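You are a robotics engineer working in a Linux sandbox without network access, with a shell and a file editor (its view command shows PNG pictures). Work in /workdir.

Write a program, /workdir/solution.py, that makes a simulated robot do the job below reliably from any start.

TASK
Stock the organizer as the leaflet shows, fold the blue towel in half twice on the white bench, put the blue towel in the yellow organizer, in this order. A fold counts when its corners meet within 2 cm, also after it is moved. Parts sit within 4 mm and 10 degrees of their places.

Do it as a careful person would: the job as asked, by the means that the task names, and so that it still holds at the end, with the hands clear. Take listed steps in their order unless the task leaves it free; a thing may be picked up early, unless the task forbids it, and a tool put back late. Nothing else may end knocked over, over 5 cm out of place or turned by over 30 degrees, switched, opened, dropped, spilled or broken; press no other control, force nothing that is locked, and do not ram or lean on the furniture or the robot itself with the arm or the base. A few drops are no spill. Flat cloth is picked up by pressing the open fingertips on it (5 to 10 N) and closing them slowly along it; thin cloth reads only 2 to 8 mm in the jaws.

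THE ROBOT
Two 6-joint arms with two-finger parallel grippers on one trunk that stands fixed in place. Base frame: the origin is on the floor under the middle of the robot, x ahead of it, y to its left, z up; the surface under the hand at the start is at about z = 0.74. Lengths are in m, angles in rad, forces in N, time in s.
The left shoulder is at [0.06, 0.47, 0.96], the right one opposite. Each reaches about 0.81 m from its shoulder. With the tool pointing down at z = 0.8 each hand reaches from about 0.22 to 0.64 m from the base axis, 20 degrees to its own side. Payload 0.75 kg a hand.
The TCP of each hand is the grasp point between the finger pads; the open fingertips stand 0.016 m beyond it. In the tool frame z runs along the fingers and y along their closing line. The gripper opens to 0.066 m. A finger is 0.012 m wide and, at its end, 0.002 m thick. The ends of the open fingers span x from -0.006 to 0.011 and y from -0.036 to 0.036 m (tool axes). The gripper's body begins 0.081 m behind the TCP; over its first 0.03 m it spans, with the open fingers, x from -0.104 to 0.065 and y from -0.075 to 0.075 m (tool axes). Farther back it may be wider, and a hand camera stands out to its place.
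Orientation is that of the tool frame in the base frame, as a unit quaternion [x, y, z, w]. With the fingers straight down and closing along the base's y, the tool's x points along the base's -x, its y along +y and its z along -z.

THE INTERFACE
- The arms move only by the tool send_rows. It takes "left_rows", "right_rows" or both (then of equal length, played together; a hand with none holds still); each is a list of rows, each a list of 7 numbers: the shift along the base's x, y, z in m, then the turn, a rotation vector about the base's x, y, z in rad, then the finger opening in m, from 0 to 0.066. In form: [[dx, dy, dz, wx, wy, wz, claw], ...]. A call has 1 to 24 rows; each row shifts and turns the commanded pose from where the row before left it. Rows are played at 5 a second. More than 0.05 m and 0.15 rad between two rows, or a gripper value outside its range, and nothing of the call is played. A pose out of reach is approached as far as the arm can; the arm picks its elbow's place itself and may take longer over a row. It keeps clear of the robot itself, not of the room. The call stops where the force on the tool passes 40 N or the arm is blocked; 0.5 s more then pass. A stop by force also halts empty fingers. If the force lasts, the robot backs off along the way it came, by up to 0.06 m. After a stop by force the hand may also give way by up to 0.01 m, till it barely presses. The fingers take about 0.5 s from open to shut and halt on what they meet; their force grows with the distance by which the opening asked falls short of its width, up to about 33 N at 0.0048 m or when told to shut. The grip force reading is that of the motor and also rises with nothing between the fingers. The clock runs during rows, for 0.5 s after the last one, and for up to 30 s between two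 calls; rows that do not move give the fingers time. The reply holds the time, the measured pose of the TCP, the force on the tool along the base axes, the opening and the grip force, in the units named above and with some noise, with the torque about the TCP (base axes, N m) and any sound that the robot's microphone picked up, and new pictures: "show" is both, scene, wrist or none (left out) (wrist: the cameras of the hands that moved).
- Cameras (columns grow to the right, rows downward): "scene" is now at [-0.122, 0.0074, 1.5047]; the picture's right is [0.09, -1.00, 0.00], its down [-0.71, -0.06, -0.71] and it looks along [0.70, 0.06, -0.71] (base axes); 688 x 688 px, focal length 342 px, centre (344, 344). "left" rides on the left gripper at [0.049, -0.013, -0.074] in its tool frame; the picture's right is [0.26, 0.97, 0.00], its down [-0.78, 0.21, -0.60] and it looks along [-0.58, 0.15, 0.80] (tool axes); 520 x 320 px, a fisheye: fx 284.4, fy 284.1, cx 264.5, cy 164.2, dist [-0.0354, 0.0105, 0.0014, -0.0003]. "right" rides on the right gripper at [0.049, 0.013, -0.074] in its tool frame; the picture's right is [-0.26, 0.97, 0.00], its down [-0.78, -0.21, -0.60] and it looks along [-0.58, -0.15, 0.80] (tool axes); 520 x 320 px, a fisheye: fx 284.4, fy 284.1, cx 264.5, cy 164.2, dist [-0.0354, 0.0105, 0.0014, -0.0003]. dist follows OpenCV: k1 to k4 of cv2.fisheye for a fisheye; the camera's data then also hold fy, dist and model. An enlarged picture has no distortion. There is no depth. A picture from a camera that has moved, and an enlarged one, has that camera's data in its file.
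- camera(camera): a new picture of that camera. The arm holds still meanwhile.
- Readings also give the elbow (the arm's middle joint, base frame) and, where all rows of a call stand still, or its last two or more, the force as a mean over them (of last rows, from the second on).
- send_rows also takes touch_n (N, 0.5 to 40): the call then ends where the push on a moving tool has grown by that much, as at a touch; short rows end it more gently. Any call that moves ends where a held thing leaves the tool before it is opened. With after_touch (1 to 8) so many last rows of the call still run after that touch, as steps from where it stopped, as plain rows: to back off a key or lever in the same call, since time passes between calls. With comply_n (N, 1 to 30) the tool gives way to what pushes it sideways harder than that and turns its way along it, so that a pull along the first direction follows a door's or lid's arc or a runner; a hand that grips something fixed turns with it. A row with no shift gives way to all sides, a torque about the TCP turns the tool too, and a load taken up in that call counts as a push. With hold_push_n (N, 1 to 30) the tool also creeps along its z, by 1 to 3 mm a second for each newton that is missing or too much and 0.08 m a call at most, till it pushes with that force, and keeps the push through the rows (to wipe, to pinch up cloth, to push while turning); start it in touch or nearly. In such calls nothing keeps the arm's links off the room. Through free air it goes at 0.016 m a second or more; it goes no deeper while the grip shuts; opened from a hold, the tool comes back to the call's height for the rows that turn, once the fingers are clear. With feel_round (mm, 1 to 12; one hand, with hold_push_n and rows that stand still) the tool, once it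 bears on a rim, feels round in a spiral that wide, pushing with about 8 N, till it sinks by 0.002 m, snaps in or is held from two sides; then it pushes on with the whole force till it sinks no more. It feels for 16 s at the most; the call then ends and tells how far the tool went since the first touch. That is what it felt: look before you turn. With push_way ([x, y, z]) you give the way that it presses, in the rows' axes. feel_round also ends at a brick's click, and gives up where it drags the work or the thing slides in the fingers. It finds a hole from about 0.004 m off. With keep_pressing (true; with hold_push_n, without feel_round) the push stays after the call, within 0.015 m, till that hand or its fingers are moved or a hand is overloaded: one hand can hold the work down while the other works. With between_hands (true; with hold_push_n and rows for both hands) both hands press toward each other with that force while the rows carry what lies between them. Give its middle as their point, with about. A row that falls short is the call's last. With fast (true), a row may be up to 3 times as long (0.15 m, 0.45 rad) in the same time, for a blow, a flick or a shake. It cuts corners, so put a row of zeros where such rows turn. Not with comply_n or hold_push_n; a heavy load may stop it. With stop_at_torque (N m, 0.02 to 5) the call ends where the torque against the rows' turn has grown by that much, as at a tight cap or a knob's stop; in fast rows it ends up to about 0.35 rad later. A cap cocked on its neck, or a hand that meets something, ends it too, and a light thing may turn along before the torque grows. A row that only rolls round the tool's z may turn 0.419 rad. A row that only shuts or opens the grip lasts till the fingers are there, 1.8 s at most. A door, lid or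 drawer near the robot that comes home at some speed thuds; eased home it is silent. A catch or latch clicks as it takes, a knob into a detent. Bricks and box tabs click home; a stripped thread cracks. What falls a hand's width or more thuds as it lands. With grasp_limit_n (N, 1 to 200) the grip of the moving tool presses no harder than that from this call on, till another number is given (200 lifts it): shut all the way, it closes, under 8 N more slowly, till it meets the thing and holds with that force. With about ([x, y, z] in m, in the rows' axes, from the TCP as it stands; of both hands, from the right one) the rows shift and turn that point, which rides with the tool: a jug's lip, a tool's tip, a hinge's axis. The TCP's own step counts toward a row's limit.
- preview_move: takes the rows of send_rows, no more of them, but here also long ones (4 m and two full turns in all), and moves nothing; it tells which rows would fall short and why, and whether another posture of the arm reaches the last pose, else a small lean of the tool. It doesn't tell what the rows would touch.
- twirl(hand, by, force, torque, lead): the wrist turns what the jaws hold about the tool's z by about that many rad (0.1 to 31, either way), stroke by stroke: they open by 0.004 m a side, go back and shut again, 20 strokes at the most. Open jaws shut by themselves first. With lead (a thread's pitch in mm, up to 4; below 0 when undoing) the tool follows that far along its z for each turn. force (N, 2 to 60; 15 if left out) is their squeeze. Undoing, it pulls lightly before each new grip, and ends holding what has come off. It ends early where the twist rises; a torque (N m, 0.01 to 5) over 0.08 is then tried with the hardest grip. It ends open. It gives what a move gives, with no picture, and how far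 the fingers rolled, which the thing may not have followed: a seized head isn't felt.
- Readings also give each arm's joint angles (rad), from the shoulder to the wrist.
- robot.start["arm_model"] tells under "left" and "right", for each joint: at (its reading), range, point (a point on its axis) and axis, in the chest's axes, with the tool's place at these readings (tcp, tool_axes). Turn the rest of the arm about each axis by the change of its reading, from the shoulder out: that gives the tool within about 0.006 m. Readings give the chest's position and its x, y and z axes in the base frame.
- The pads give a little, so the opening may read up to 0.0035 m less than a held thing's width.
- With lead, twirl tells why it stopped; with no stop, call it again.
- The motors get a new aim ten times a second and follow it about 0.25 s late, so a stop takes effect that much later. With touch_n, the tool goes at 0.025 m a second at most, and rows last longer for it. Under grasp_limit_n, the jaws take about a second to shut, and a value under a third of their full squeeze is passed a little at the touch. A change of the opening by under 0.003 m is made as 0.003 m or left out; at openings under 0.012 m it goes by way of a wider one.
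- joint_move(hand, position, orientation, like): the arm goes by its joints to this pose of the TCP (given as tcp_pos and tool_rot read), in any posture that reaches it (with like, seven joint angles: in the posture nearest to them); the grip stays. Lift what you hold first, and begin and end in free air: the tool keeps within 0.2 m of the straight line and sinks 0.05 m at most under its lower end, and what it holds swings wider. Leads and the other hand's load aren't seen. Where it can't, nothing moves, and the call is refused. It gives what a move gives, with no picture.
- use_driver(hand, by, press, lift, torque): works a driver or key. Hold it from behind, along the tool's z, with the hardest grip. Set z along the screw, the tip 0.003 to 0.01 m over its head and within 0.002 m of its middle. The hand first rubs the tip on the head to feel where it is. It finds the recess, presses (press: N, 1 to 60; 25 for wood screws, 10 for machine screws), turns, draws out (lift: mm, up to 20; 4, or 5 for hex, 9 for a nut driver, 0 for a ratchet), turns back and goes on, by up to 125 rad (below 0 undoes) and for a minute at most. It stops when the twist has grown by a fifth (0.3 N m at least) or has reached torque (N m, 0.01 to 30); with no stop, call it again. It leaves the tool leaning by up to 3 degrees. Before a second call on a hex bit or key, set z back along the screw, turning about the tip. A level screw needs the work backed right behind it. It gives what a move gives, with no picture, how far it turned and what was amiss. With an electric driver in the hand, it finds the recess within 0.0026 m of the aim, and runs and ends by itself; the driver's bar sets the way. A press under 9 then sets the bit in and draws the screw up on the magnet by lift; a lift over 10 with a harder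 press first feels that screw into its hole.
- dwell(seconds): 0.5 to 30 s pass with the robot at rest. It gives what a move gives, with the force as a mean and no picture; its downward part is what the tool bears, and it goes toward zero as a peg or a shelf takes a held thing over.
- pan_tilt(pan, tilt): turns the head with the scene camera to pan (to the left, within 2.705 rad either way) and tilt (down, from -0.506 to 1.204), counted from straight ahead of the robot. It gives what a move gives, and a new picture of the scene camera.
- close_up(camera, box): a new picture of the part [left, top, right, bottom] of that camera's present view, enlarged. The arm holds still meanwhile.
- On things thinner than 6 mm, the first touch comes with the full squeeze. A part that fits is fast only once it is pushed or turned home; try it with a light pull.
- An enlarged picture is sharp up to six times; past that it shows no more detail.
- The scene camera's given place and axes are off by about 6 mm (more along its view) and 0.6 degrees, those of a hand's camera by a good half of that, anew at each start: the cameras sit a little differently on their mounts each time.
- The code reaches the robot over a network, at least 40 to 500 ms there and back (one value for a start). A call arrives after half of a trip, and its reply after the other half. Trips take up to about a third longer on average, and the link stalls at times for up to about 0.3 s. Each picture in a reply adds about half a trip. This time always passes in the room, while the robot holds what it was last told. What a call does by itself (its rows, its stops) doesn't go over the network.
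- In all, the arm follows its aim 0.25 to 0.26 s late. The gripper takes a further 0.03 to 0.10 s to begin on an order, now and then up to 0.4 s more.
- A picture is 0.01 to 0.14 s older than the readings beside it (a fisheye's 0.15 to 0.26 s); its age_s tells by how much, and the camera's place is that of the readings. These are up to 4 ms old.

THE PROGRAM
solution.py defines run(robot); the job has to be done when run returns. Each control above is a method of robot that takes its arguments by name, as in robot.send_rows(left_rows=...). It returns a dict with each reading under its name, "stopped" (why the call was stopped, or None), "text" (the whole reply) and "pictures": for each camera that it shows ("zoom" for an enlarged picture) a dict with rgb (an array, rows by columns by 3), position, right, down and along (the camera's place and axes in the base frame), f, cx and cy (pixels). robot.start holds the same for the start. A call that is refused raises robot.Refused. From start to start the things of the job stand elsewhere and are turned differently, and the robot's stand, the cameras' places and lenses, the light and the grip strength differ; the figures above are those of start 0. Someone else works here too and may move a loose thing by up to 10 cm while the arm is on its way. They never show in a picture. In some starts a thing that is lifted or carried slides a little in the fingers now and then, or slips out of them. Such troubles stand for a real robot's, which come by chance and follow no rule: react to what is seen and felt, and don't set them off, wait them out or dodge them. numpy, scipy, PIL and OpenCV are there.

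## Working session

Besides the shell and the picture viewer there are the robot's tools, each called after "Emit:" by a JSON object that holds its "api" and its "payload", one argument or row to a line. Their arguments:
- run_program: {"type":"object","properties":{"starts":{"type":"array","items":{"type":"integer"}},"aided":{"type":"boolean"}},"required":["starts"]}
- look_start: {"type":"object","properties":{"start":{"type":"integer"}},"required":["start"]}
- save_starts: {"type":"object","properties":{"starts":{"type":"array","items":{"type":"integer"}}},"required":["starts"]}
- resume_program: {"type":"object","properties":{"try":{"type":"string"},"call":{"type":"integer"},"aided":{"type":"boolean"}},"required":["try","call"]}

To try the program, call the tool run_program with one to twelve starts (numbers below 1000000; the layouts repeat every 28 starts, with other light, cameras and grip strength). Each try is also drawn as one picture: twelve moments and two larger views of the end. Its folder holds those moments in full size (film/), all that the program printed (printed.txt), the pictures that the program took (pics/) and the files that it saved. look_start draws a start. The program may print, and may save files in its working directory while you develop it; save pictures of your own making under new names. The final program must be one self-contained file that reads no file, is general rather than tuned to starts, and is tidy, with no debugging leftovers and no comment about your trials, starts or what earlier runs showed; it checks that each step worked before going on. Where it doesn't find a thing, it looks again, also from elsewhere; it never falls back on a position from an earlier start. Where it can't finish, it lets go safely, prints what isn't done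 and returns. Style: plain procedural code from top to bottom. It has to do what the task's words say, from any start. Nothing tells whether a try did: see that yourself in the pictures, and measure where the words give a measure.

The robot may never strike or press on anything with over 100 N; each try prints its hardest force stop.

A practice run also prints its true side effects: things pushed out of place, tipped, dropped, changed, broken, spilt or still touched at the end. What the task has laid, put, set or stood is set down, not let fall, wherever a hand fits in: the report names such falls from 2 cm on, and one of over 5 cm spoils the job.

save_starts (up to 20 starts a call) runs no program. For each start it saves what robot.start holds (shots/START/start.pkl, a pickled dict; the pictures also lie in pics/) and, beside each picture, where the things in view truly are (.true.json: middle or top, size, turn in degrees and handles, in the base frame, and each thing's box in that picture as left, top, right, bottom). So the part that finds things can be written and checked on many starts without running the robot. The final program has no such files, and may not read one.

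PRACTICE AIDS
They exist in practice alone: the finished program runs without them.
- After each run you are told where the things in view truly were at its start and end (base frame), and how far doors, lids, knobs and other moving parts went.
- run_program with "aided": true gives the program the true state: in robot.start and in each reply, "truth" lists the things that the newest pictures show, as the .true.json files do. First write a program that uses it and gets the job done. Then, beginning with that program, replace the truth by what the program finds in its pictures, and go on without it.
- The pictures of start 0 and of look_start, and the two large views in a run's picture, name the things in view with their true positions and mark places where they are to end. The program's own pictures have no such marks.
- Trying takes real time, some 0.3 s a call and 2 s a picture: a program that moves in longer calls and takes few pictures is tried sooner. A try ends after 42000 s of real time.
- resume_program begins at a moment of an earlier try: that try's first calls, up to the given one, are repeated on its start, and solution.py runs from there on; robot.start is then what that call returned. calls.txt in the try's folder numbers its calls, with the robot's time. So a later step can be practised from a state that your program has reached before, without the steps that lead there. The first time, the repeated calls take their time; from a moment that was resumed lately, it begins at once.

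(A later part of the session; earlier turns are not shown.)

```bash
cd /workdir; cat dev/p5_towel.py | head -380
```

```text
# ---------------------------------------------------------------- seeing the towel

CLOTH = BENCH + 0.002
SIDES = np.array([0.297, 0.333])
TOWEL = {'middle': np.array([0.5, 0.3]), 'missed': []}


def is_blue(rgb):
    colour = cv2.GaussianBlur(rgb.astype(np.float32), (0, 0), 0.7)
    return (colour[..., 2] > 1.25 * colour[..., 0] + 4) & (colour[..., 2] > 1.05 * colour[..., 1])


def area_of(outline):
    return cross(outline, np.roll(outline, -1, 0)).sum() / 2


def centre_of(outline):
    ahead = np.roll(outline, -1, 0)
    return cross(outline, ahead) @ (outline + ahead) / (6 * area_of(outline))


def towel_outline(camera):
    """The outline of the towel on the bench, counterclockwise in steps of 2 mm."""
    grid = level_grid((0.55, 0.2), 0.68, 0.001, CLOTH)[260:-300]
    blue = is_blue(sample(camera, grid)) & (grid[..., :2] @ TOP['inward'][1] > TOP['edges'][1])
    blue = cv2.morphologyEx(blue.astype(np.uint8), cv2.MORPH_CLOSE, np.ones((3, 3)))
    contours = cv2.findContours(blue, cv2.RETR_EXTERNAL, cv2.CHAIN_APPROX_NONE)[0]
    contour = max(contours, key=cv2.contourArea, default=None)
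    if contour is None or cv2.contourArea(contour) < 4000:
        return None
    points = grid[contour[:, 0, 1], contour[:, 0, 0], :2]
    points = (np.roll(points, 1, 0) + points + np.roll(points, -1, 0)) / 3
    if area_of(points) < 0:
        points = points[::-1]
    along = np.r_[0, np.cumsum(norm(np.diff(points, axis=0)))]
    return np.column_stack([np.interp(np.arange(0, along[-1], 0.002), along, points[:, k]) for k in (0, 1)])


def outline_corners(outline):
    """The points of the outline that can be taken between the fingers, with how much each is like a true corner."""
    ahead, behind = np.roll(outline, -14, 0) - outline, np.roll(outline, 14, 0) - outline
    angles = np.arctan2(cross(ahead, behind), (ahead * behind).sum(1)) % (2 * np.pi)
    found = []
    for index in np.argsort(angles):
        if angles[index] > 2.45:
            break
        if any(norm(outline[index] - other['point']) < 0.04 for other in found):
            continue
        straight = []
        for way in (1, -1):
            side = outline[(index + way * np.arange(2, 160)) % len(outline)]
            lengths = [n for n in range(8, 158, 6) if np.abs(cross(side[:n] - side[0], unit(side[n] - side[0]))).max() < 0.004]
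            straight.append(0.002 * max(lengths, default=4))
        square = np.exp(-((angles[index] - np.pi / 2) / 0.6) ** 2)
        found.append({'point': outline[index], 'inward': unit(unit(ahead[index]) + unit(behind[index])),
                      'angle': angles[index], 'straight': straight,
                      'quality': square * (0.4 + 0.3 * sum(min(length / 0.15, 1) for length in straight))})
    return found


def edge_length(pair):
    return norm(pair['left']['point'] - pair['right']['point'])


def frame_of(pair):
    """The ways along the edge between two corners, from right to left, and away from the robot."""
    along = unit(pair['left']['point'] - pair['right']['point'])
    return along, np.array([along[1], -along[0]])


def box_of(outline):
    """The smallest box round an outline: its middle, its long and short side and the long one's heading."""
    middle, (a, b), angle = cv2.minAreaRect(outline.astype(np.float32))
    return np.array(middle), max(a, b), min(a, b), np.radians(angle) + np.pi / 2 * (b > a)


def fit_sides(outline):
    """Where the outline's four sides meet, counterclockwise from near right, how much of each corner is missing, and how crooked the sides are."""
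    middle, _, _, angle = box_of(outline)
    turn = rot_z(wrap(4 * angle) / 4)[:2, :2]
    local = (outline - middle) @ turn
    room, lines, crooked = np.abs(local).max(0) - np.abs(local), [], 0
    for axis, sign in ((0, -1), (1, -1), (0, 1), (1, 1)):
        points = local[(sign * local[:, axis] > 0) & (room[:, axis] < 0.06) & (room[:, 1 - axis] > 0.035)]
        if len(points) < 20:
            return None, np.full(4, np.inf), np.inf
        slope, offset = np.polyfit(points[:, 1 - axis], points[:, axis], 1)
        crooked = max(crooked, np.abs(points[:, axis] - slope * points[:, 1 - axis] - offset).max())
        lines.append(np.r_[np.roll([1, -slope], axis), -offset])
    meets = np.cross(lines, np.roll(lines, -1, 0))
    corners = middle + meets[:, :2] / meets[:, 2:] @ turn.T
    return corners, cKDTree(outline).query(corners)[0], crooked


def side_lengths(corners):
    """The lengths of the near, right, far and left side."""
    return norm(corners - np.roll(corners, 1, 0))


def look_at_towel(robot):
    """The towel's outline in the scene camera's view."""
    stand_aside(robot)
    middle = at(TOWEL['middle'], CLOTH)
    for half in (0.25, 0.36, 0.6, 0.3):
        camera = scene_zoom(robot, middle, half)
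        outline = towel_outline(camera)
        if outline is not None:
            middle = at(centre_of(outline), CLOTH)
            pixels = project(camera, np.column_stack([outline, np.full(len(outline), CLOTH)]))
            if pixels.min() > 4 and (pixels.max(0) < np.subtract(camera['rgb'].shape[1::-1], 5)).all():
                TOWEL['middle'] = middle[:2]
                TOWEL['camera'] = camera  #dev
                learn_offset(outline)  #dev
                return outline
    raise GiveUp('the towel is not to be seen')


def corner_in(camera, corner, within=0.025):
    """Where a camera shows this corner, or None."""
    grid = level_grid(corner['point'], within + 0.007, 0.0005, CLOTH)
    blue = cv2.morphologyEx(is_blue(sample(camera, grid)).astype(np.uint8), cv2.MORPH_OPEN, np.ones((3, 3)))
    shifts = grid[blue > 0, :2] - corner['point']
    if len(shifts) < 200:
        return None
    depth = shifts @ corner['inward'] + 0.3 * np.abs(cross(shifts, corner['inward']))
    shift = shifts[depth < depth.min() + 0.001].mean(0)
    return corner['point'] + shift if norm(shift) < within else None


def edge_in(camera, point, front, level=CLOTH):
    """How far beyond a point a camera shows the towel's edge that faces this heading. Or None."""
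    steps = np.stack(np.meshgrid(np.arange(0.025, -0.025, -0.0005), np.arange(-0.025, 0.025, 0.001)), -1)
    blue = is_blue(sample(camera, on_organizer(steps, level, np.r_[point, front])))
    rows = blue.any(1) & ~blue[:, 0]
    return np.percentile(steps[0, np.argmax(blue[rows], 1), 0], 70) if rows.sum() > 15 else None


# ---------------------------------------------------------------- handling cloth

BODY_CORNERS = np.array([np.add(middle, np.multiply(half, (x, y, 1))) for middle, half in BODY for x in (-1, 1) for y in (-1, 1)])


def leaning(hand, point, axes, toward, angles, tip=None):
    """The poses with the fingertips at a point that lean further by these angles toward a heading, and which of them are possible."""
    axes = rot_z(toward) @ rot_y(-angles) @ rot_z(-toward) @ axes
    positions = point - np.einsum('nij,nj->ni', axes, low_tip(axes) if tip is None else tip + 0 * axes[:, 0])
    fine = reaches(hand, positions, axes) & reaches(hand, positions - 0.008 * UP, axes)
    return positions, axes, fine & (positions[:, 2] + (axes[:, 2] @ BODY_CORNERS.T).min(1) > BENCH + 0.006)


def reaching(hand, point, yaw, lean=0, pitch=0, toward=None, most=1.2, tip=None):
    """The pose with the fingertips at a point that leans so much, or more or less toward a heading as the reach asks for. Or None."""
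    toward = bearing(point - SHOULDER[hand]) if toward is None else toward
    more = np.arange(-max(lean, 0), most, 0.02)
    positions, axes, fine = leaning(hand, point, rot_y(pitch) @ tool(yaw, lean), toward, more, tip)
    best = np.argmin(np.abs(more) + 25 * strain(hand, positions, axes) + 10 * ~fine)
    return (positions[best], axes[best]) if fine.any() else None


def level_tips(hand, point, yaw, lean=0, most=0.8):
    """As reaching, with both fingertips at the same height."""
    outward = heading(yaw) @ (point - SHOULDER[hand])[:2] > 0
    return reaching(hand, point, yaw, lean, 0, yaw if outward else yaw + np.pi, most - lean if outward else min(most, 0.5))


def effort(hand, pose):
    return np.arccos(min(-pose[1][2, 2], 1)) + 15 * strain(hand, *pose)


def rolled(pose, yaw, angle):
    """The pose turned about its fingertips so that the finger to the left of the heading yaw stands higher."""
    axes = rot(angle * at(heading(yaw), 0)) @ pose[1]
    return pose[0] + (pose[1] - axes) @ low_tip(axes), axes


def tips(hand):
    return point_of(hand, ARM[hand]['tip'])


def holds_cloth(hand):
    return 'tip' in ARM[hand] and ARM[hand]['width'] > 0.0008


def follow_on(robot, paths, **options):
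    """Follows the paths to their ends, also where the joints' friction is read as a force and stops the call."""
    count, done = max(map(len, paths.values())), 0
    paths = {hand: [tcp(hand)] + path + path[-1:] * (count - len(path)) for hand, path in paths.items()}
    for _ in range(3):
        reply = follow(robot, {hand: path[done + 1:] for hand, path in paths.items()}, **options)
        if not reply['stopped']:
            break
        done = min(np.argmin(sum(norm([pose[0] for pose in path] - tcp(hand)[0]) for hand, path in paths.items())), count - 1)
    return reply


def hover(robot, grips, show='wrist'):
    """Brings each hand's open fingertips over the pose of its grip. Returns the hands' cameras."""
    paths = {}
    for hand, grip in grips.items():
        (position, axes), path = grip['pose'], [tcp(hand)]
        if norm((path[0][0] - position)[:2]) > 0.05:
            path += line(hand, path[-1], (at(position, 0.89) - 0.03 * axes[:, 2] * [1, 1, 0], axes), 0.048)
        paths[hand] = path[1:] + line(hand, path[-1], (position + 0.035 * UP, axes), 0.048)
        ARM[hand]['grip'] = grip['opening']
    if not show:
        return follow_on(robot, paths)
    pictures = follow_on(robot, paths, show=show)['pictures']
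    return {hand: hand_camera(pictures[hand], hand, ARM[hand]['read'], ARM[hand]['error']) if hand in pictures
            else hand_view(robot, hand) for hand in grips}


def press_down(robot, grips):
    """Sets the fingertips down from just over their poses, making up for where the joints' friction leaves them."""
    poses = {hand: grip['pose'] for hand, grip in grips.items()}
    follow(robot, {hand: line(hand, tcp(hand), (position + 0.01 * UP, axes), 0.02) for hand, (position, axes) in poses.items()})
    depths = {hand: np.interp(norm(tcp(hand)[0] - SHOULDER[hand]), [0.35, 0.55], [0.004, 0.007]) for hand in grips}
    follow(robot, {hand: line(hand, tcp(hand), (position - at(0.5 * (tcp(hand)[0] - position), depths[hand]), axes), 0.007)
                   for hand, (position, axes) in poses.items()})
    for hand, grip in grips.items():
        ARM[hand].update(tip=low_tip(grip['pose'][1]), yaw=grip['yaw'], lean=grip.get('lean', 0), pitch=0)
    log('    down', *[(mm(tcp(hand)[0] - p), mm(turn_between(a, tcp(hand)[1]))) for hand, (p, a) in poses.items()])


def rub(robot, goals, push, step=0.007):
    """Moves each hand's fingers slowly to an opening while their tips press and drift by a shift."""
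    start = {hand: ARM[hand]['grip'] for hand in goals}
    shares = np.linspace(0, 1, int(max(abs(opening - start[hand]) for hand, (opening, _) in goals.items()) / step) + 2)
    for _ in range(2):
        shares = np.r_[shares[0], shares[0], shares, 1]
        reply = send(robot, {hand: [(share * at(drift, 0), DOWN) for share in shares] for hand, (_, drift) in goals.items()},
                     {hand: start[hand] + (opening - start[hand]) * shares[1:] for hand, (opening, _) in goals.items()},
                     hold_push_n=push, push_way=[0, 0, -1])
        if not reply['stopped']:
            break
        done = min((ARM[hand]['width'] - start[hand]) / (opening - start[hand]) for hand, (opening, _) in goals.items())
        shares = np.unique(np.r_[shares[shares > done], 1])
    for hand, (opening, _) in goals.items():
        ARM[hand]['slack'][1], ARM[hand]['grip'] = 1, opening


def raise_tips(robot, hands, height):
    follow_on(robot, {hand: line(hand, tcp(hand), (tcp(hand)[0] + (BENCH + height - tips(hand)[2]) * UP, tcp(hand)[1]), 0.012)
                      for hand in hands})


def leave_cloth(robot, hands):
    """Raises the hands, which open wide once they are off the cloth."""
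    level = max(tips(hand)[2] for hand in hands) - BENCH
    if min(ARM[hand]['grip'] for hand in hands) < 0.045:
        raise_tips(robot, hands, level + 0.012)
        send(robot, {hand: [ARM[hand]['read']] * 2 for hand in hands}, {hand: [0.05] for hand in hands})
    raise_tips(robot, hands, level + 0.05)
    for hand in hands:
        del ARM[hand]['tip']


def let_go(robot, hands, opening=0.03):
    send(robot, {hand: [ARM[hand]['read']] * 3 for hand in hands}, {hand: [0.012, opening] for hand in hands})
    leave_cloth(robot, hands)


def close_on_cloth(robot, grips, push=7, step=0.007, tries=1):
    """Presses the open fingertips down and closes them slowly. Tells whether all of them hold cloth, and else lets go."""
    empty = grips
    for more in range(tries):
        if more:
            hover(robot, empty, None)
        press_down(robot, empty)
        rub(robot, {hand: (0, grip['drift']) for hand, grip in empty.items()}, push + 3 * more, step)
        raise_tips(robot, empty, 0.014)
        log('    closed', *[(hand, ARM[hand]['width'], nearest_true(tips(hand))) for hand in empty])
        empty = {hand: dict(grip, opening=grip['opening'] + 0.006) for hand, grip in empty.items() if not holds_cloth(hand)}
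        if not empty:
            return True
    let_go(robot, list(grips))
    return False


def grip_yaw(hand, corner, turn, across=False):
    """The yaw for taking a corner that is then turned by so much, closing along its middle line or across it. Or None."""
    point, options = at(corner['point'] + (0.024 if across else 0.008) * corner['inward'], CLOTH), []
    outward = bearing(point - SHOULDER[hand])
    for skew in (0, 0.25, -0.25) + (0.5, -0.5) * across:
        for half in (0, np.pi):
            yaw = outward + wrap(bearing(corner['inward']) + np.pi / 2 * (not across) + skew + half - outward)
            pose = level_tips(hand, point, yaw, most=0.8 if across else 0.5)
            twist = max(abs(yaw - outward), abs(yaw + turn - outward))
            if pose is not None and twist < 2.6:
                options.append((effort(hand, pose) + abs(skew) + 0.1 * twist, yaw))
    return min(options, default=(0, None))[1]


def can_take(hand, corner, turn):
    return (room_at(corner['point']) > 0.01 and organizer_gap(corner['point']) > 0.035
            and any(grip_yaw(hand, corner, turn, across) is not None for across in (False, True)))


def nip(robot, hand, corner, turn):
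    """Takes a corner by its tip, with one finger on the cloth and the other pressed on the bench just outside it."""
    corner, yaw = dict(corner), grip_yaw(hand, corner, turn)
    if yaw is None:
        return False
    side = np.sign(heading(yaw + np.pi / 2) @ corner['inward'])
    for bite in (0.026, 0.03):
        middle = bite * corner['inward'] - (bite + 0.01) / 2 * side * heading(yaw + np.pi / 2)
        pose = level_tips(hand, at(corner['point'] + middle, CLOTH), yaw, most=0.56)
        grip = {'pose': pose, 'yaw': yaw, 'opening': bite + 0.01, 'drift': (0, 0)}
        seen = None if pose is None else corner_in(hover(robot, {hand: grip})[hand], corner)
        if seen is None:
            log('   nip: not seen', hand, pose is None)
            break
        log('   nip', hand, 'seen', mm(seen - corner['point']), 'effort %.2f' % effort(hand, pose), nearest_true(at(seen, CLOTH)))
        grip['pose'] = rolled((pose[0] + at(seen - corner['point'], 0), pose[1]), yaw, 0.05 * side)
        ARM[hand]['inner'] = side
        if close_on_cloth(robot, {hand: grip}, step=0.013):
            return True
        corner['point'] = seen
    return False


def pinch(robot, hand, corner, turn, inset=0.026, opening=OPEN):
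    """Takes a corner with a finger on either side of it."""
    yaw = grip_yaw(hand, corner, turn, across=True)
    pose = None if yaw is None else level_tips(hand, at(corner['point'] + inset * corner['inward'], CLOTH), yaw)
    if pose is None:
        return False
    log('   pinch', hand, 'effort %.2f' % effort(hand, pose), nearest_true(at(corner['point'], CLOTH)))
    grip, ARM[hand]['inner'] = {'pose': pose, 'yaw': yaw, 'opening': opening, 'drift': (0, 0)}, 0
    seen = corner_in(hover(robot, {hand: grip})[hand], corner)
    if seen is not None:
        grip['pose'] = pose[0] + at(seen - corner['point'], 0), pose[1]
    return close_on_cloth(robot, {hand: grip}, step=0.01)


def take_corner(robot, hand, corner, turn):
    if nip(robot, hand, corner, turn) or pinch(robot, hand, corner, turn) or pinch(robot, hand, corner, turn, 0.036):
        return True
    TOWEL['missed'].append(corner['point'])
    return False


def take_top_corner(robot, hand, corner, turn):
    """Takes only the uppermost layer at a corner, if it can."""
    return pinch(robot, hand, corner, turn, 0.03, 0.04) or take_corner(robot, hand, corner, turn)


def cloth_path(hand, points):
    """The poses that bring the holding fingertips to these points (x, y, z, yaw, lean, pitch), as far as they reach."""
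    path = [tcp(hand)]
    for point in np.array(points):
        pose = reaching(hand, point[:3], *point[3:], tip=ARM[hand]['tip'])
        if pose is None: log('    OUT OF REACH', hand, point)  #dev
        path.append(pose or path[-1])
    return path[1:]


def lead_cloth(robot, ways, step=0.03):
    """Leads the held cloth through each hand's points (x, y, z, yaw and maybe lean and pitch). Tells whether all of them still hold it."""
    starts = {hand: [*tips(hand), ARM[hand]['yaw'], ARM[hand]['lean'], ARM[hand]['pitch']] for hand in ways}
    ways = {hand: np.array([starts[hand]] + [[*point, *starts[hand][len(point):]] for point in way]) for hand, way in ways.items()}
    lengths = np.max([norm(np.diff(way, axis=0) * [1, 1, 1, 0.2, 0.2, 0.2]) for way in ways.values()], axis=0)
    along = np.r_[0, np.cumsum(lengths + 1e-6)]
    shares, paths = np.linspace(0, along[-1], int(along[-1] / step) + 2)[1:], {}
    for hand, way in ways.items():
        paths[hand] = cloth_path(hand, np.column_stack([np.interp(shares, along, column) for column in way.T]))
        ARM[hand]['yaw'], ARM[hand]['lean'], ARM[hand]['pitch'] = way[-1, 3:]
    follow_on(robot, paths)
    return all(map(holds_cloth, ways))


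def smooth_out(robot, hands):
    """Sets the held corners down where they are and lets go, stroking those that are held by their tips outward."""
    for _ in range(2):
        if max(abs(tips(hand)[2] - CLOTH - 0.004) for hand in hands) > 0.003:
            lead_cloth(robot, {hand: [[*tips(hand)[:2], CLOTH + 0.004, ARM[hand]['yaw']]] for hand in hands}, 0.012)
    send(robot, {hand: [ARM[hand]['read']] * 2 for hand in hands}, {hand: [0.012 if ARM[hand]['inner'] else 0.05] for hand in hands})
    ends = {hand: tips(hand)[:2] - 0.019 * ARM[hand]['inner'] * heading(ARM[hand]['yaw'] + np.pi / 2) for hand in hands if ARM[hand]['inner']}
    if ends:
```

```bash
cd /workdir; cat dev/p5_towel.py | tail -n +381
```

```text
        lead_cloth(robot, {hand: [[*end, CLOTH + z, ARM[hand]['yaw']] for z in (0.003, -0.003)] for hand, end in ends.items()}, 0.007)
    leave_cloth(robot, hands)


def shove(robot, point, end, turn, level=CLOTH):
    """Presses the open fingertips on the towel and slides and turns it with them. Tells whether a hand reaches."""
    shares = np.linspace(0, 1, int(max(norm(end - point) / 0.02, abs(turn) / 0.1)) + 2)

    def path(hand, yaw, shares):
        return [level_tips(hand, at(point + share * (end - point), level), yaw + share * turn) for share in shares]

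    options = []
    for hand in ARM:
        for yaw in bearing((point + end) / 2 - SHOULDER[hand][:2]) - turn / 2 + np.linspace(-1.2, 1.2, 9):
            poses = path(hand, yaw, np.linspace(0, 1, 7))
            if all(pose is not None for pose in poses):
                options.append((max(effort(hand, pose) for pose in poses), hand, yaw))
    if not options:
        return False
    _, hand, yaw = min(options)
    poses = [pose for pose in path(hand, yaw, shares) if pose is not None]
    grips = {hand: {'pose': (poses[0][0] + 0.002 * UP, poses[0][1]), 'yaw': yaw, 'opening': OPEN}}
    hover(robot, grips)
    press_down(robot, grips)
    lower = min(tips(hand)[2] - level - 0.002, 0.01) * UP
    follow(robot, {hand: [(position + lower, axes) for position, axes in poses[:1] + poses]}, hold_push_n=14, push_way=[0, 0, -1])
    log('   shoved', hand, mm(tcp(hand)[0] - poses[-1][0]), mm(turn_between(poses[-1][1], tcp(hand)[1])), ARM[hand]['force'])
    leave_cloth(robot, [hand])
    TOWEL['middle'] = end
    return True


def hands_gap(left, right):
    points = gripper_points(0.03)[::3]
    return cKDTree(left[0] + points @ left[1].T).query(right[0] + points @ right[1].T)[0].min()


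def wheel(robot, middle, axis, half, place, turn):
    """Presses a hand on each end of the towel, so far from its middle along the heading axis,
    and slides and turns it with both, keeping it taut. Tells whether they reach."""
    def path(hand, yaw, count):
        return [reaching(hand, at(middle + share * (place - middle) + SIDE[hand] * (half + min(0.03 * share, 0.007)) * heading(axis + share * turn),
                                  CLOTH), yaw + share * turn, most=0.9) for share in np.linspace(0, 1, count)]

    options = {hand: [(yaw, path(hand, yaw, 6)) for yaw in axis + np.arange(-4, 4) * np.pi / 4] for hand in ARM}
    options = {hand: [(yaw, poses) for yaw, poses in found if None not in poses and abs(yaw_of(hand, poses[-1]) - yaw_of(hand, poses[0]) - turn) < 1]
               for hand, found in options.items()}
    choices = [(min(min(map(hands_gap, left, right)), 0.06) - 0.01 * max(effort('left', pose) for pose in left)
                - 0.01 * max(effort('right', pose) for pose in right) - 0.002 * (abs(yaw_of('left', left[0])) + abs(yaw_of('right', right[0]) - 1)), a, b)
               for a, left in options['left'] for b, right in options['right'] if min(map(hands_gap, left, right)) > 0.025]
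    if not choices:
        return False
    yaws = dict(zip(ARM, max(choices)[1:]))
    paths = {hand: path(hand, yaw, int(max(norm(place - middle) / 0.02, abs(turn) / 0.1)) + 4) for hand, yaw in yaws.items()}
    log('   wheel', max(choices), axis, turn)
    grips = {hand: {'pose': (poses[0][0] + 0.002 * UP, poses[0][1]), 'yaw': yaws[hand], 'opening': 0} for hand, poses in paths.items()}
    hover(robot, grips, None)
    press_down(robot, grips)
    follow(robot, {hand: [(position + min(tips(hand)[2] - CLOTH - 0.002, 0.01) * UP, axes) for position, axes in poses[:1] * 2 + poses]
                   for hand, poses in paths.items()}, hold_push_n=8, push_way=[0, 0, -1])
    log('   wheeled', *[(mm(tcp(hand)[0] - paths[hand][-1][0]), ARM[hand]['force']) for hand in ARM])
    leave_cloth(robot, list(ARM))
    TOWEL['middle'] = place
    return True


# ---------------------------------------------------------------- pulling the towel open

def room_at(points):
    """How far points are inside the free part of the bench."""
    return np.min([bench_margin(points), organizer_gap(points), leaflet_gap(points)], axis=0)


def within_reach(hand, points):
    return (0.2 < norm(points - SHOULDER[hand][:2])) & (norm(points - SHOULDER[hand][:2]) < 0.655)


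def worth_trying(outline):
    """The outline's corners, those counting less where a grip has failed."""
    return [dict(corner, quality=corner['quality'] * 0.2 ** sum(norm(corner['point'] - point) < 0.03 for point in TOWEL['missed']))
            for corner in outline_corners(outline)]


def trail(body, way, lengths):
    """A flat thing is dragged by a point, its middle lying at body from there. Returns its turn and its travel."""
    arm = 1.2 * norm(body)
    before = wrap(bearing(-body) - way)
    after = 2 * np.arctan(np.tan(before / 2) * np.exp(-lengths / arm))
    return after - before, lengths + arm * np.log(np.cos(before / 2) ** 2 / np.cos(after / 2) ** 2)


def possible_drags(hand, hull, centre, corner):
    """For each drag by this corner that the room allows: its end, the towel's turn and the towel's travel."""
    point, lengths, drags = corner['point'], np.arange(0.04, 0.5, 0.025), []
    least = min(room_at(hull).min() - 0.02, 0.0)
    for way in bearing(point - centre) + np.radians(np.arange(-90, 91, 10)):
        turns, travels = trail(centre - point, way, lengths)
        ends = point + lengths[:, None] * heading(way)
        hulls = ends[:, None] + (hull - point) @ np.swapaxes(rot_z(turns), 1, 2)[:, :2, :2]
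        fine = (room_at(hulls).min(1) > least) & (room_at(ends) > 0.035) & within_reach(hand, ends) & (organizer_gap(ends) > 0.055)
        for k in range(np.argmin(np.r_[fine, False])):
            drags.append({'hand': hand, 'corner': corner, 'end': ends[k], 'turn': turns[k], 'travel': travels[k],
                          'way': way, 'hull': hulls[k], 'body': centre - point})
    return drags


def carried(drag, points):
    return drag['end'] + (points - drag['corner']['point']) @ rot_z(drag['turn'])[:2, :2].T


def plan_drag(outline, history):
    """The drag that pulls out the most cloth or brings a corner to the right hand, also counting the next one. Or None."""
    hull = cv2.approxPolyDP(cv2.convexHull(outline.astype(np.float32)), 0.006, True)[:, 0].astype(float)
    centre, corners = centre_of(outline), worth_trying(outline)
    for corner in corners:
        out = unit(corner['point'] - centre)
        corner['short'] = max(norm(SIDES) - np.ptp(hull @ out), 0)
        corner['fresh'] = 1 / (1 + 3 * sum(weight * max(out @ way, 0) ** 4 for way, weight in history))

    def gain(drag):
        corner, right = drag['corner'], SHOULDER['right'][:2]
        spread = min(drag['travel'], 1.6 * corner['short'] + 0.02, 0.28)
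        handed = ramp(norm(drag['end'] - right), 0.68, 0.6) - ramp(norm(corner['point'] - right), 0.68, 0.6)
        return corner['quality'] * corner['fresh'] * (spread + 0.25 * max(handed, 0)) * (1 - 0.25 * abs(drag['turn']))

    best = (0, None)
    for corner in corners:
        hand = next((hand for hand in ARM if can_take(hand, corner, 0)), None)
        drags = sorted(possible_drags(hand, hull, centre, corner) if hand else [], key=lambda drag: -gain(drag))
        for drag in drags[:6] + drags[6::12]:
            later = [0]
            for other in corners:
                moved = dict(other, point=carried(drag, other['point']))
                if other is not corner and other['quality'] > 0.25 and within_reach('left', moved['point']) and room_at(moved['point']) > 0.01:
                    later += map(gain, possible_drags('left', drag['hull'], carried(drag, centre), moved))
            score = gain(drag) + 0.3 * max(later) + 0.1 * min(room_at(drag['hull']).min(), 0)
            if score > best[0]:
                best = (score, drag)
    return best[1]


def drag_towel(robot, drag):
    hand, corner = drag['hand'], drag['corner']
    if not take_corner(robot, hand, corner, drag['turn']):
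        return False
    start, way = tips(hand)[:2], []
    length = norm(drag['end'] - start)
    for gone in np.linspace(0, length, 8)[1:]:
        way.append([*(start + gone * unit(drag['end'] - start)), CLOTH + min(0.014, 0.004 + 0.2 * (length - gone)),
                    ARM[hand]['yaw'] + trail(drag['body'], drag['way'], gone)[0]])
    lead_cloth(robot, {hand: way})
    smooth_out(robot, [hand])
    TOWEL['middle'] = carried(drag, corner['point'] + drag['body'])
    return True


def fold_corner():
    """Where the towel's near right corner is to lie for folding."""
    x = max(TOP['edges'][0] + 0.04, 0.3)
    return np.array([x, max(organizer_corners()[:, 1].max() + 0.04, np.interp(x, [0.3, 0.4], [0.01, -0.04]))])


def hang_out(robot, hand):
    """Lifts the towel by the one hand that holds it till it hangs free, and draws it out on the bench."""
    (x, y), start, yaw = fold_corner(), tips(hand)[:2], wrap(ARM[hand]['yaw'])
    first, last = ((x + 0.1, y + 0.05), (x + 0.12, y + 0.42)) if hand == 'left' else ((x + 0.06, y + 0.08), (x + 0.16, y + 0.06))
    first, last, ARM[hand]['yaw'] = np.array(first), np.array(last), yaw
    end = -0.5 * SIDE[hand] + np.clip(yaw + 0.5 * SIDE[hand], -1.2, 1.2)
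    ARM[hand]['lean'] = 0
    lead_cloth(robot, {hand: [[*start, max(tips(hand)[2], BENCH + 0.12), yaw], [*first, BENCH + 0.45, end]]}, 0.04)
    robot.dwell(seconds=1)
    lead_cloth(robot, {hand: [[*(first + share * (last - first)), BENCH + z, end]
                              for share, z in ((0.12, 0.39), (0.45, 0.24), (0.85, 0.08), (1, 0.02))]})
    smooth_out(robot, [hand])
    TOWEL['middle'] = (first + last) / 2


def shake_out(robot, outline):
    """Hangs a tangled towel from one point, which leaves a true corner lying free at its other end."""
    corners = sorted(worth_trying(outline), key=lambda corner: -corner['quality'])
    corner = next((corner for corner in corners if corner['quality'] > 0.2 and can_take('left', corner, 0)), None)
    if corner is not None and take_top_corner(robot, 'left', corner, 0):
        return hang_out(robot, 'left')
    inside = outline[::10] + 0.03 * unit(centre_of(outline) - outline[::10])
    for hand in ARM:
        for point in inside[np.argsort(-room_at(inside))]:
            yaw = bearing(point - SHOULDER[hand][:2])
            pose = level_tips(hand, at(point, CLOTH + 0.003), yaw)
            if pose is not None and room_at(point) > 0.02 and all(norm(point - missed) > 0.03 for missed in TOWEL['missed']):
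                grips, ARM[hand]['inner'] = {hand: {'pose': pose, 'yaw': yaw, 'opening': OPEN, 'drift': (0, 0)}}, 0
                hover(robot, grips)
                TOWEL['missed'].append(point)
                return close_on_cloth(robot, grips, step=0.013) and hang_out(robot, hand)
    raise GiveUp('the towel lies out of reach')


def turn_for(pair):
    return wrap(np.pi / 2 - bearing(pair['left']['point'] - pair['right']['point']))


def best_pair(outline):
    """The two corners, one for each hand, that most likely are the ends of one edge. Returns that likelihood too."""
    corners, best = worth_trying(outline), (0, None)
    for pair in ({'right': right, 'left': left} for right in corners for left in corners if left is not right):
        edge, turn = bearing(pair['left']['point'] - pair['right']['point']), turn_for(pair)
        angles = np.array([wrap(edge - bearing(pair['right']['inward'])), wrap(bearing(pair['left']['inward']) - edge - np.pi)])
        square = np.exp(-np.sum(((angles * np.sign(angles.sum()) - np.pi / 4) / 0.55) ** 2))
        score = (np.sqrt(pair['left']['quality'] * pair['right']['quality']) * (0.25 + 0.75 * square) * (1 - 0.1 * abs(turn))
                 * ramp(edge_length(pair), 0.18, 0.27) * ramp(edge_length(pair), 0.36, 0.34)
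                 * np.prod([ramp(norm(pair[hand]['point'] - SHOULDER[hand][:2]), 0.95, 0.58) for hand in ARM]))
        if score > best[0] and abs(turn) < 1.9 and all(can_take(hand, pair[hand], turn) for hand in ARM):
            best = (score, pair)
    return best


def lead_edge(robot, stations, width, y, step=0.03):
    """Carries the edge held by both hands through stations (x, z over the bench), square to the robot, so wide and about y."""
    edge = tips('left') - tips('right')
    start = np.r_[(tips('left') + tips('right')) / 2, norm(edge), wrap(bearing(edge) - np.pi / 2)]
    goals = np.array([[x, y, BENCH + z, width, 0] for x, z in stations])
    states = np.vstack([np.linspace(start, goals[0], 7)[1:], goals[1:]])
    return lead_cloth(robot, {hand: [[*(state[:2] + SIDE[hand] * state[3] / 2 * heading(state[4] + np.pi / 2)), state[2],
                                      ARM[hand]['yaw'] + state[4] - start[4]] for state in states] for hand in ARM}, step)


def quick_path(hand, points):
    """The poses through these points of the holding fingertips that ask the least speed of the joints."""
    arm, more = ARM[hand], np.arange(-ARM[hand]['lean'], 1.2, 0.04)
    options = [leaning(hand, point, tool(arm['yaw'], arm['lean']), bearing(point - SHOULDER[hand]), more, arm['tip']) for point in points]
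    cost, paths, before = 0 * more, [[]] * len(more), None
    for positions, axes, fine in options:
        joints = inverse(hand, positions, axes)
        total = cost + ((joints[:, None] - (joints if before is None else before)) ** 4).sum(-1)
        paths = [paths[k] + [pose] for k, pose in zip(total.argmin(1), zip(positions, axes))]
        cost, before = total.min(1) + 0.001 * np.abs(more) + 0.1 * strain(hand, positions, axes) + 100 * ~fine, joints
    log('    quick', hand, cost.min(), np.round([np.arccos(min(1, -p[1][2, 2])) for p in paths[cost.argmin()]], 2), np.round(np.abs(np.diff([inverse(hand, *p) for p in paths[cost.argmin()]], axis=0)).max(1) / 0.2, 2))
    return paths[cost.argmin()]


def swing(robot, shifts):
    """Lets what hangs from the hands come to rest, then moves them fast through these shifts (x, z), so that it swings out and lands flat."""
    paths = {hand: quick_path(hand, [tips(hand) + [x, 0, z] for x, z in [(0, 0), *shifts]]) for hand in ARM}
    follow_on(robot, {hand: line(hand, tcp(hand), path[0], 0.02, 0.08) for hand, path in paths.items()})
    note(robot.dwell(seconds=2.5))
    follow(robot, {hand: path[1:] for hand, path in paths.items()}, fast=True)


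def drop_out(robot):
    """Lays the towel down after a hand has lost it."""
    for hand in ARM:
        if 'tip' in ARM[hand] and not holds_cloth(hand):
            let_go(robot, [hand])
    for hand in ARM:
        if 'tip' in ARM[hand]:
            stand_aside(robot)
            hang_out(robot, hand)


def span():
    return norm(tips('left') - tips('right'))


def draw_taut(robot):
    """Parts the hands till the edge between them holds them back."""
    def part(step):
        before = span()
        lead_cloth(robot, {'left': [[*(tips('left') + [0, step, 0]), ARM['left']['yaw']]]}, 0.008)
        log('     part', mm(span()), mm(span() - before), ARM['left']['force'])
        return span() - before

    while span() < 0.315 and part(0.015) > 0.009:
        pass
    part(-0.008)


def corner_again(robot, corner):
    """The corner as it lies now that the towel may have been shifted."""
    outline = towel_outline(scene_zoom(robot, at(corner['point'], CLOTH), 0.25))
    alike = [other for other in (outline_corners(outline) if outline is not None else [])
             if other['inward'] @ corner['inward'] > 0.7 and norm(other['point'] - corner['point']) < 0.07]
    return min(alike, key=lambda other: norm(other['point'] - corner['point']), default=corner)


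def spread_towel(robot, pair, take, way):
    """Hangs the towel from two corners, casts its other end ahead (way 1) or back (way -1) and lays it down.
    Tells whether it took hold."""
    if not take(robot, 'right', pair['right'], turn_for(pair)):
        return False
    if not take(robot, 'left', corner_again(robot, pair['left']), turn_for(pair)):
        smooth_out(robot, ['right'])
        return False
    (near, right), width = fold_corner(), np.clip(span() - 0.01, 0.2, 0.29)
    log('   spread', way, mm(edge_length(pair)), mm(span()), [ARM[hand]['width'] for hand in ARM])
    if (lead_cloth(robot, {hand: [[*tips(hand)[:2], BENCH + 0.08, ARM[hand]['yaw']]] for hand in ARM})
            and lead_edge(robot, [(min(near + 0.05, 0.4), 0.33)], width, right + 0.012 + width / 2, 0.04)):
        draw_taut(robot)
    if not all(map(holds_cloth, ARM)):
        drop_out(robot)
        return True
    width, length = span(), SIDES[int(span() < 0.302)]
    farthest, y = 0.06 + np.sqrt(0.73 ** 2 - (right + 0.482) ** 2), right + 0.012 + width / 2
    end = max(TOP['edges'][0] + 0.035, 0.32) if way > 0 else min(near + length, farthest - 0.015)
    x = min(end + length - 0.335, farthest - 0.235) if way > 0 else min(near + 0.33, farthest)
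    lead_edge(robot, [(x, length + 0.015)], width, y, 0.3 if way > 0 else 0.05)
    swing(robot, np.array([(0.12, -0.01), (0.24, -0.01), (0.155, -0.066), (0.15, -0.185), (0.125, -0.75 * length)]) * [way, 1])
    outline = towel_outline(scene_zoom(robot, at((x + way * 0.2, y), CLOTH), 0.25))
    thrown = 0 if outline is None else np.max(way * (outline[:, 0] - x), where=np.abs(outline[:, 1] - y) < 0.08, initial=0)
    peek(robot, 'cast', at_=np.array([0.55, y, 0.78]), half=0.24); log('    thrown', mm(thrown), mm(x))
    end += 0.08 * (way > 0 and thrown < 0.25)
    lead_edge(robot, [(end + way * 0.07, 0.05), (end + way * 0.025, 0.018), (end, 0.01)], width, y)
    for hand in ARM:
        ARM[hand]['inner'] = abs(ARM[hand]['inner']) * np.sign(heading(ARM[hand]['yaw'] + np.pi / 2) @ [way, -SIDE[hand]])
    smooth_out(robot, list(ARM))
    TOWEL['middle'] = np.array([end + way * length / 2, y])
    return True


def pull_in(robot, outline):
    """Draws a towel that hangs over the bench's near edge farther onto it. Tells whether there was room."""
    middle, way = centre_of(outline), min(room_at(outline[outline[:, 0] > outline[:, 0].mean()] + [0.07, 0]).min() + 0.06, 0.07)
    point = middle + [0.25 * np.ptp(outline[:, 0]), 0]
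    return way > 0.02 and any(shove(robot, place, place + [way, 0], 0) for place in (point, middle))
```

```bash
cd /workdir; cat dev/x_towel.py dev/x_resume.py dev/e28.py dev/x_dev.py; ls runs/081_start2 | head -100
```

```text
def mm(v, d=0): return ((np.asarray(v) * 1e3).round(d) if d else (np.asarray(v) * 1e3).round().astype(int)).ravel().tolist()
OFFS = []
def tc(): return corners() + (at(np.median(OFFS, 0), 0) if OFFS else 0)
def learn_offset(outline):
    C = outline_corners(outline)
    for p in corners():
        c = min(C, key=lambda c: norm(c['point'] - p[:2]))
        if p[2] < 0.7425 and abs(c['angle'] - 1.57) < 0.3 and norm(c['point'] - p[:2]) < 0.018: OFFS.append(c['point'] - 0.001 * c['inward'] - p[:2])
def nearest_true(p):
    if 'blue towel' not in TRUTH: return ''
    k = np.argmin(norm(tc() - p)); return 'c%d%s' % (k, str(mm(tc()[k] - p)).replace(' ', ''))
def true_gaps():
    if 'blue towel' not in TRUTH: return ''
    T = tc(); return ' '.join('%d-%d%s' % (j, i, str(mm(T[j] - T[i])).replace(' ', '')) for i in range(4) for j in range(4) if (T[i][2], i) < (T[j][2], j) and norm(T[i] - T[j]) < 0.07)
def snap(tag,arrows=(),mid=(0.52,0.2),half=0.33):
    cam=TOWEL['camera']; g=level_grid(mid,half,0.001,0.743); im=sample(cam,g)[::-1,::-1,::-1].copy()
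    px=lambda q:(int((mid[1]+half-q[1])*1e3),int((mid[0]+half-q[0])*1e3)); T=TRUTH.get('blue towel')
    for k,p in enumerate(tc() if T else []):
        u=px(on_level(cam['pos'],unit(p-cam['pos']),0.743))
        cv2.circle(im,u,3,(0,0,255),1); cv2.putText(im,'%d:%d'%(k,round((p[2]-0.74)*1e3)),(u[0]+5,u[1]),0,0.7,(0,0,255),2)
    for a,b in arrows: cv2.arrowedLine(im,px(a),px(b),(0,160,0),2,tipLength=0.08)
    cv2.putText(im,'s%d.%d %s'%(start_no(),SHOT[0],tag),(5,36),0,1.2,(0,100,0),3)
    cv2.imwrite('top%02d.png'%SHOT[0],im); dump(cam,tag,'top%02d.pkl'%SHOT[0]); SHOT[0]+=1
    log('TOP',SHOT[0]-1,tag,T and T['lies_open'],T and mm(tc()))
def dump(cam,tag,fn=None,**more):
    if fn is None: fn='w%03d_%s.pkl'%(KEPT[0],tag); KEPT[0]+=1
    T=TRUTH.get('blue towel')
    pickle.dump(dict(more,arm={h:{k:v for k,v in ARM[h].items() if k in ('tip','yaw','lean','pitch','inner','grip','slack')} for h in ARM},cam=cam,tag=tag,truth=T,tc=T and tc(),top=dict(TOP,towel=None),org=dict(ORGANIZER),leaf=dict(LEAFLET),pose={h:tcp(h) for h in ARM},tips={h:tips(h) for h in ARM if 'tip' in ARM[h]}),open(fn,'wb'))
def wide(robot, tag, z=0.9):
    cam = scene_zoom(robot, at(fold_corner() + [0.07, 0.16], z), 0.25); dump(cam, tag); log('  ', tag, mm(tc()) if 'blue towel' in TRUTH else '', [ARM[h]['width'] for h in ARM], true_gaps())

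def resumed(robot, dumpfile):
    note(robot.start); note(robot.dwell(seconds=0.5))
    A,S,V=pickle.load(open('/workdir/cache/cal%d.pkl'%start_no(),'rb')); SCENE.update(S)
    for h in ARM: ARM[h]['error']=A[h]['error']; ARM[h]['fingers']=A[h]['fingers']; ARM[h]['grip']=min(ARM[h]['width'],OPEN)
    SCENE['picture']=note(robot.camera(camera='scene'))['pictures']['scene']
    D=pickle.load(open('/workdir/runs/'+dumpfile,'rb')); TOP.update(D['top']); ORGANIZER.update(D['org']); LEAFLET.update(D['leaf'])
    WHITE.update(scene=white_of(SCENE['bench']), left=white_of(V['left']), right=white_of(V['right']))
    OFFS.append((D['tc'][0]-np.array(D['truth']['own_corners'])[0])[:2]); TOWEL['middle']=D['tc'].mean(0)[:2]
def peek(robot, tag, hands=(), half=0.2, at_=None):
    p = np.mean([tcp(h)[0] for h in hands], 0) - [0, 0, 0.03] if at_ is None else at_
    dump(scene_zoom(robot, p, half), tag + '_s')
    for h in hands: dump(hand_view(robot, h), tag + '_' + h[0])
    log('  ', tag, mm(tc()) if 'blue towel' in TRUTH else '', [ARM[h]['width'] for h in hands], true_gaps())
def tell(robot, corner, tag, hands):
    def rel(p): return str(mm((p[:2] - corner[:2]) @ rot_z(corner[2])[:2, :2]) + mm(p[2] - BENCH)).replace(' ', '')
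    dump(scene_zoom(robot, on_organizer((-0.06, -0.07), CLOTH + 0.02, corner), 0.17), tag + '_s')
    for h in hands: dump(hand_view(robot, h), tag + '_' + h[0])
    log('      ' + tag, *[rel(tips(h)) for h in ARM if 'tip' in ARM[h]], '|', *[rel(p) for p in (tc() if 'blue towel' in TRUTH else [])])
def spread4():
    if 'blue towel' not in TRUTH: return ''
    T = tc(); return 'MAX %d' % (1e3 * norm(T[:, None] - T).max())
def from_above(robot, outline, tag, hand='left'):
    middle = at(box_of(outline)[0], CLOTH); yaw = bearing(middle - SHOULDER[hand]); axes = tool(yaw, -0.3)
    mount = ARM[hand]['camera']; position = middle + [0, 0, 0.27] - 0.08 * at(heading(yaw), 0) - axes @ mount['pos']
    while not reaches(hand, position, axes) and position[0] > 0.2:
        position = position - 0.01 * at(heading(yaw), 0); axes = rot(-0.035 * at(heading(yaw + np.pi / 2), 0)) @ axes
    move(robot, hand, position, axes, 0.048, grip=OPEN); dump(hand_view(robot, hand), tag + '_above')
def look_away(robot): robot.pan_tilt(pan=0.0, tilt=-0.5)
def corner_dumps(robot, tag):
    if 'blue towel' not in TRUTH: return
    T = tc(); done = []
    for p in T[np.argsort(T[:, 2])]:
        if any(norm(p - q) < 0.1 for q in done): continue
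        done.append(p); dump(scene_zoom(robot, at(p[:2] + 0.02 * unit(TOWEL['middle'] - p[:2]), CLOTH), 0.065), tag)

def run(robot):
    begin(robot); LIMIT[0] = TRUTH['time'] + 750; PAR['pinch'] = start_no() in (1, 3, 7, 9, 21, 4)
    try:
        look_over_bench(robot); home = ORGANIZER['pose']
        back = make_room(robot)
        if not fold_towel(robot): return log('NOT FOLDED')
        LIMIT[0] += 80
        ok = put_towel_in(robot); log('IN', ok, spread4())
        if ok: log('BACK', slide_back(robot, back), mm(ORGANIZER['pose'] - home)); look_at_towel(robot); log('END', spread4(), true_gaps())
    except GiveUp as e: log('GIVEUP', e)

import pickle, os, time, json
LOG=[]; TRUTH={}
_note=note
def note(reply):
    if reply.get('truth'):
        for t in reply['truth']:
            if 'nipple' not in t['name'] and 'centre' in t: TRUTH[t['name']]=t
        TRUTH['all']=reply['truth']
    if 'time' in reply: TRUTH['time']=reply['time']
    return _note(reply)
def log(*a):
    with open('log.txt','a') as f: print('%.0f'%TRUTH.get('time',0),*a,file=f)
np.set_printoptions(precision=4,suppress=True,linewidth=200)
def start_no(): return int(os.getcwd().split('start')[-1].split('_')[0])
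def cached_calibrate(robot):
    note(robot.start); fn='/workdir/cache/cal%d.pkl'%start_no()
    if os.path.exists(fn):
        follow(robot, {hand: line(hand, tcp(hand), parked(hand), 0.045) for hand in ARM})
        pic = note(robot.pan_tilt(pan=0.08, tilt=0.85))['pictures']['scene']
        A,S,V=pickle.load(open(fn,'rb')); SCENE.update(S); SCENE['picture']=pic
        for h in ARM: ARM[h]['error']=A[h]['error']; ARM[h]['fingers']=A[h]['fingers']
        return V
    t0=time.time(); V=calibrate(robot); log('cal',time.time()-t0,[len(V[h]) for h in V],SCENE['error'],[ARM[h]['error'] for h in ARM])
    pickle.dump((ARM,SCENE,V),open(fn,'wb')); pickle.dump(TRUTH,open(fn.replace('cal','truth'),'wb'))
    follow(robot, {hand: line(hand, tcp(hand), (tcp(hand)[0]+[0,0,0.1],tool(0)), 0.045) for hand in ARM})
    follow(robot, {hand: line(hand, tcp(hand), parked(hand), 0.045) for hand in ARM})
    return V
def corners(): return np.array(TRUTH['blue towel']['own_corners'])

_send=send
def send(robot,commands,grips,**o):
    t0=TRUTH.get('time',0); r=_send(robot,commands,grips,**o); n=len(next(iter(commands.values())))
    if n<5 and r['time']-t0>5.5 and not o.get('hold_push_n') and not o.get('touch_n'): log('  SLOW %.1f'%(r['time']-t0),r['text'][:260].replace('\n',' | '))
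    if r['stopped']: log('  STOP',r['stopped'][11:82],r['left_wrist_force'],r['right_wrist_force'])
    return r
SHOT=[0]
def truth_box():
    o=TRUTH['yellow organizer']; a=np.radians(o['yaw']+90)
    return {'middle':np.array(o['centre'][:2]),'yaw':a}
KEPT=[0]
def keep(tag,hand,view,nipple,held=None):
    cam={k:v for k,v in view.items() if k not in('colour','classes')}
    pickle.dump(dict(tag=tag,hand=hand,cam=cam,mount=ARM[hand]['camera']|{'rgb':None},pose=tcp(hand),width=ARM[hand]['width'],k=NIPPLES.index(nipple) if False else [n is nipple for n in NIPPLES].index(True),held=held,nipples=[dict(n) for n in NIPPLES],org=ORGANIZER['pose'],white=dict(WHITE),truth=TRUTH.get('all')),open('k%03d_%s.pkl'%(KEPT[0],tag),'wb')); KEPT[0]+=1
def log_truth():
    out=[]
    for n in NIPPLES:
        T=[t for t in TRUTH.get('all',[]) if t['name'].startswith(n['kind']) and abs(t['size'][2]-n['length'])<0.003]
        out.append(n['state'][:2]+(':%d/%d'%(1e3*norm(np.array(T[0]['centre'])-n['middle']),T[0]['tilt']) if T and n['middle'] is not None else ''))
    log('TRUTH',*out)
def begin(robot):
    V = cached_calibrate(robot)
    for h in ARM: ARM[h]['camera'] = mounted(hand_view(robot, h), tcp(h))
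    WHITE.update(scene=white_of(SCENE['bench']), left=white_of(V['left']), right=white_of(V['right']))
    find_bench([read_view(c, 'scene') for c in SCENE['bench']])
    H = cv2.dilate(ARM['right']['fingers'].astype(np.uint8), np.ones((5, 5)))
    return [read_view(c, 'right', H) for c in V['right']]
def keep_views(views):
    pickle.dump(dict(views=[{k:v for k,v in w.items() if k not in('colour','classes')}|{'seen':w['colour'][...,3]>0.5} for w in views],nipples=[dict(n) for n in NIPPLES],org=ORGANIZER['pose'],white=dict(WHITE),top=dict(TOP),truth=TRUTH.get('all')),open('s%03d.pkl'%KEPT[0],'wb'))
def experiment(robot): pass
LIMIT=[1e9]
_follow=follow
def follow(robot,paths,grip=None,**o):
    if TRUTH.get('time',0)>LIMIT[0]: LIMIT[0]=1e9; raise GiveUp('time limit')
    return _follow(robot,paths,grip,**o)
calls.txt
film
film.png
log.txt
pics
printed.txt
solution.py
top00.pkl
top00.png
top01.pkl
top01.png
top02.pkl
top02.png
top03.pkl
top03.png
top04.pkl
top04.png
top05.pkl
top05.png
top06.pkl
top06.png
top07.pkl
top07.png
top08.pkl
top08.png
top09.pkl
top09.png
top10.pkl
top10.png
top11.pkl
top11.png
w000_cast_s.pkl
w001_far_r.pkl
w002_far_l.pkl
w003_side_l.pkl
w004_side_r.pkl
w005_hang1_s.pkl
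w006_landed_s.pkl
w007_F1c.pkl
w008_F1c.pkl
w009_cast_s.pkl
w010_cast_s.pkl
w011_far_r.pkl
w012_far_l.pkl
w013_side_l.pkl
w014_side_r.pkl
w015_hang1_s.pkl
w016_landed_s.pkl
w017_F1c.pkl
w018_F1c.pkl
w019_over_l.pkl
w020_over_r.pkl
w021_up_s.pkl
w022_held_s.pkl
w023_held_l.pkl
w024_near_l.pkl
w025_low2_s.pkl
w026_low2_l.pkl
w027_F2c.pkl
w028_T1_s.pkl
w029_T1_r.pkl
w030_T3_s.pkl
w031_T3_r.pkl
```

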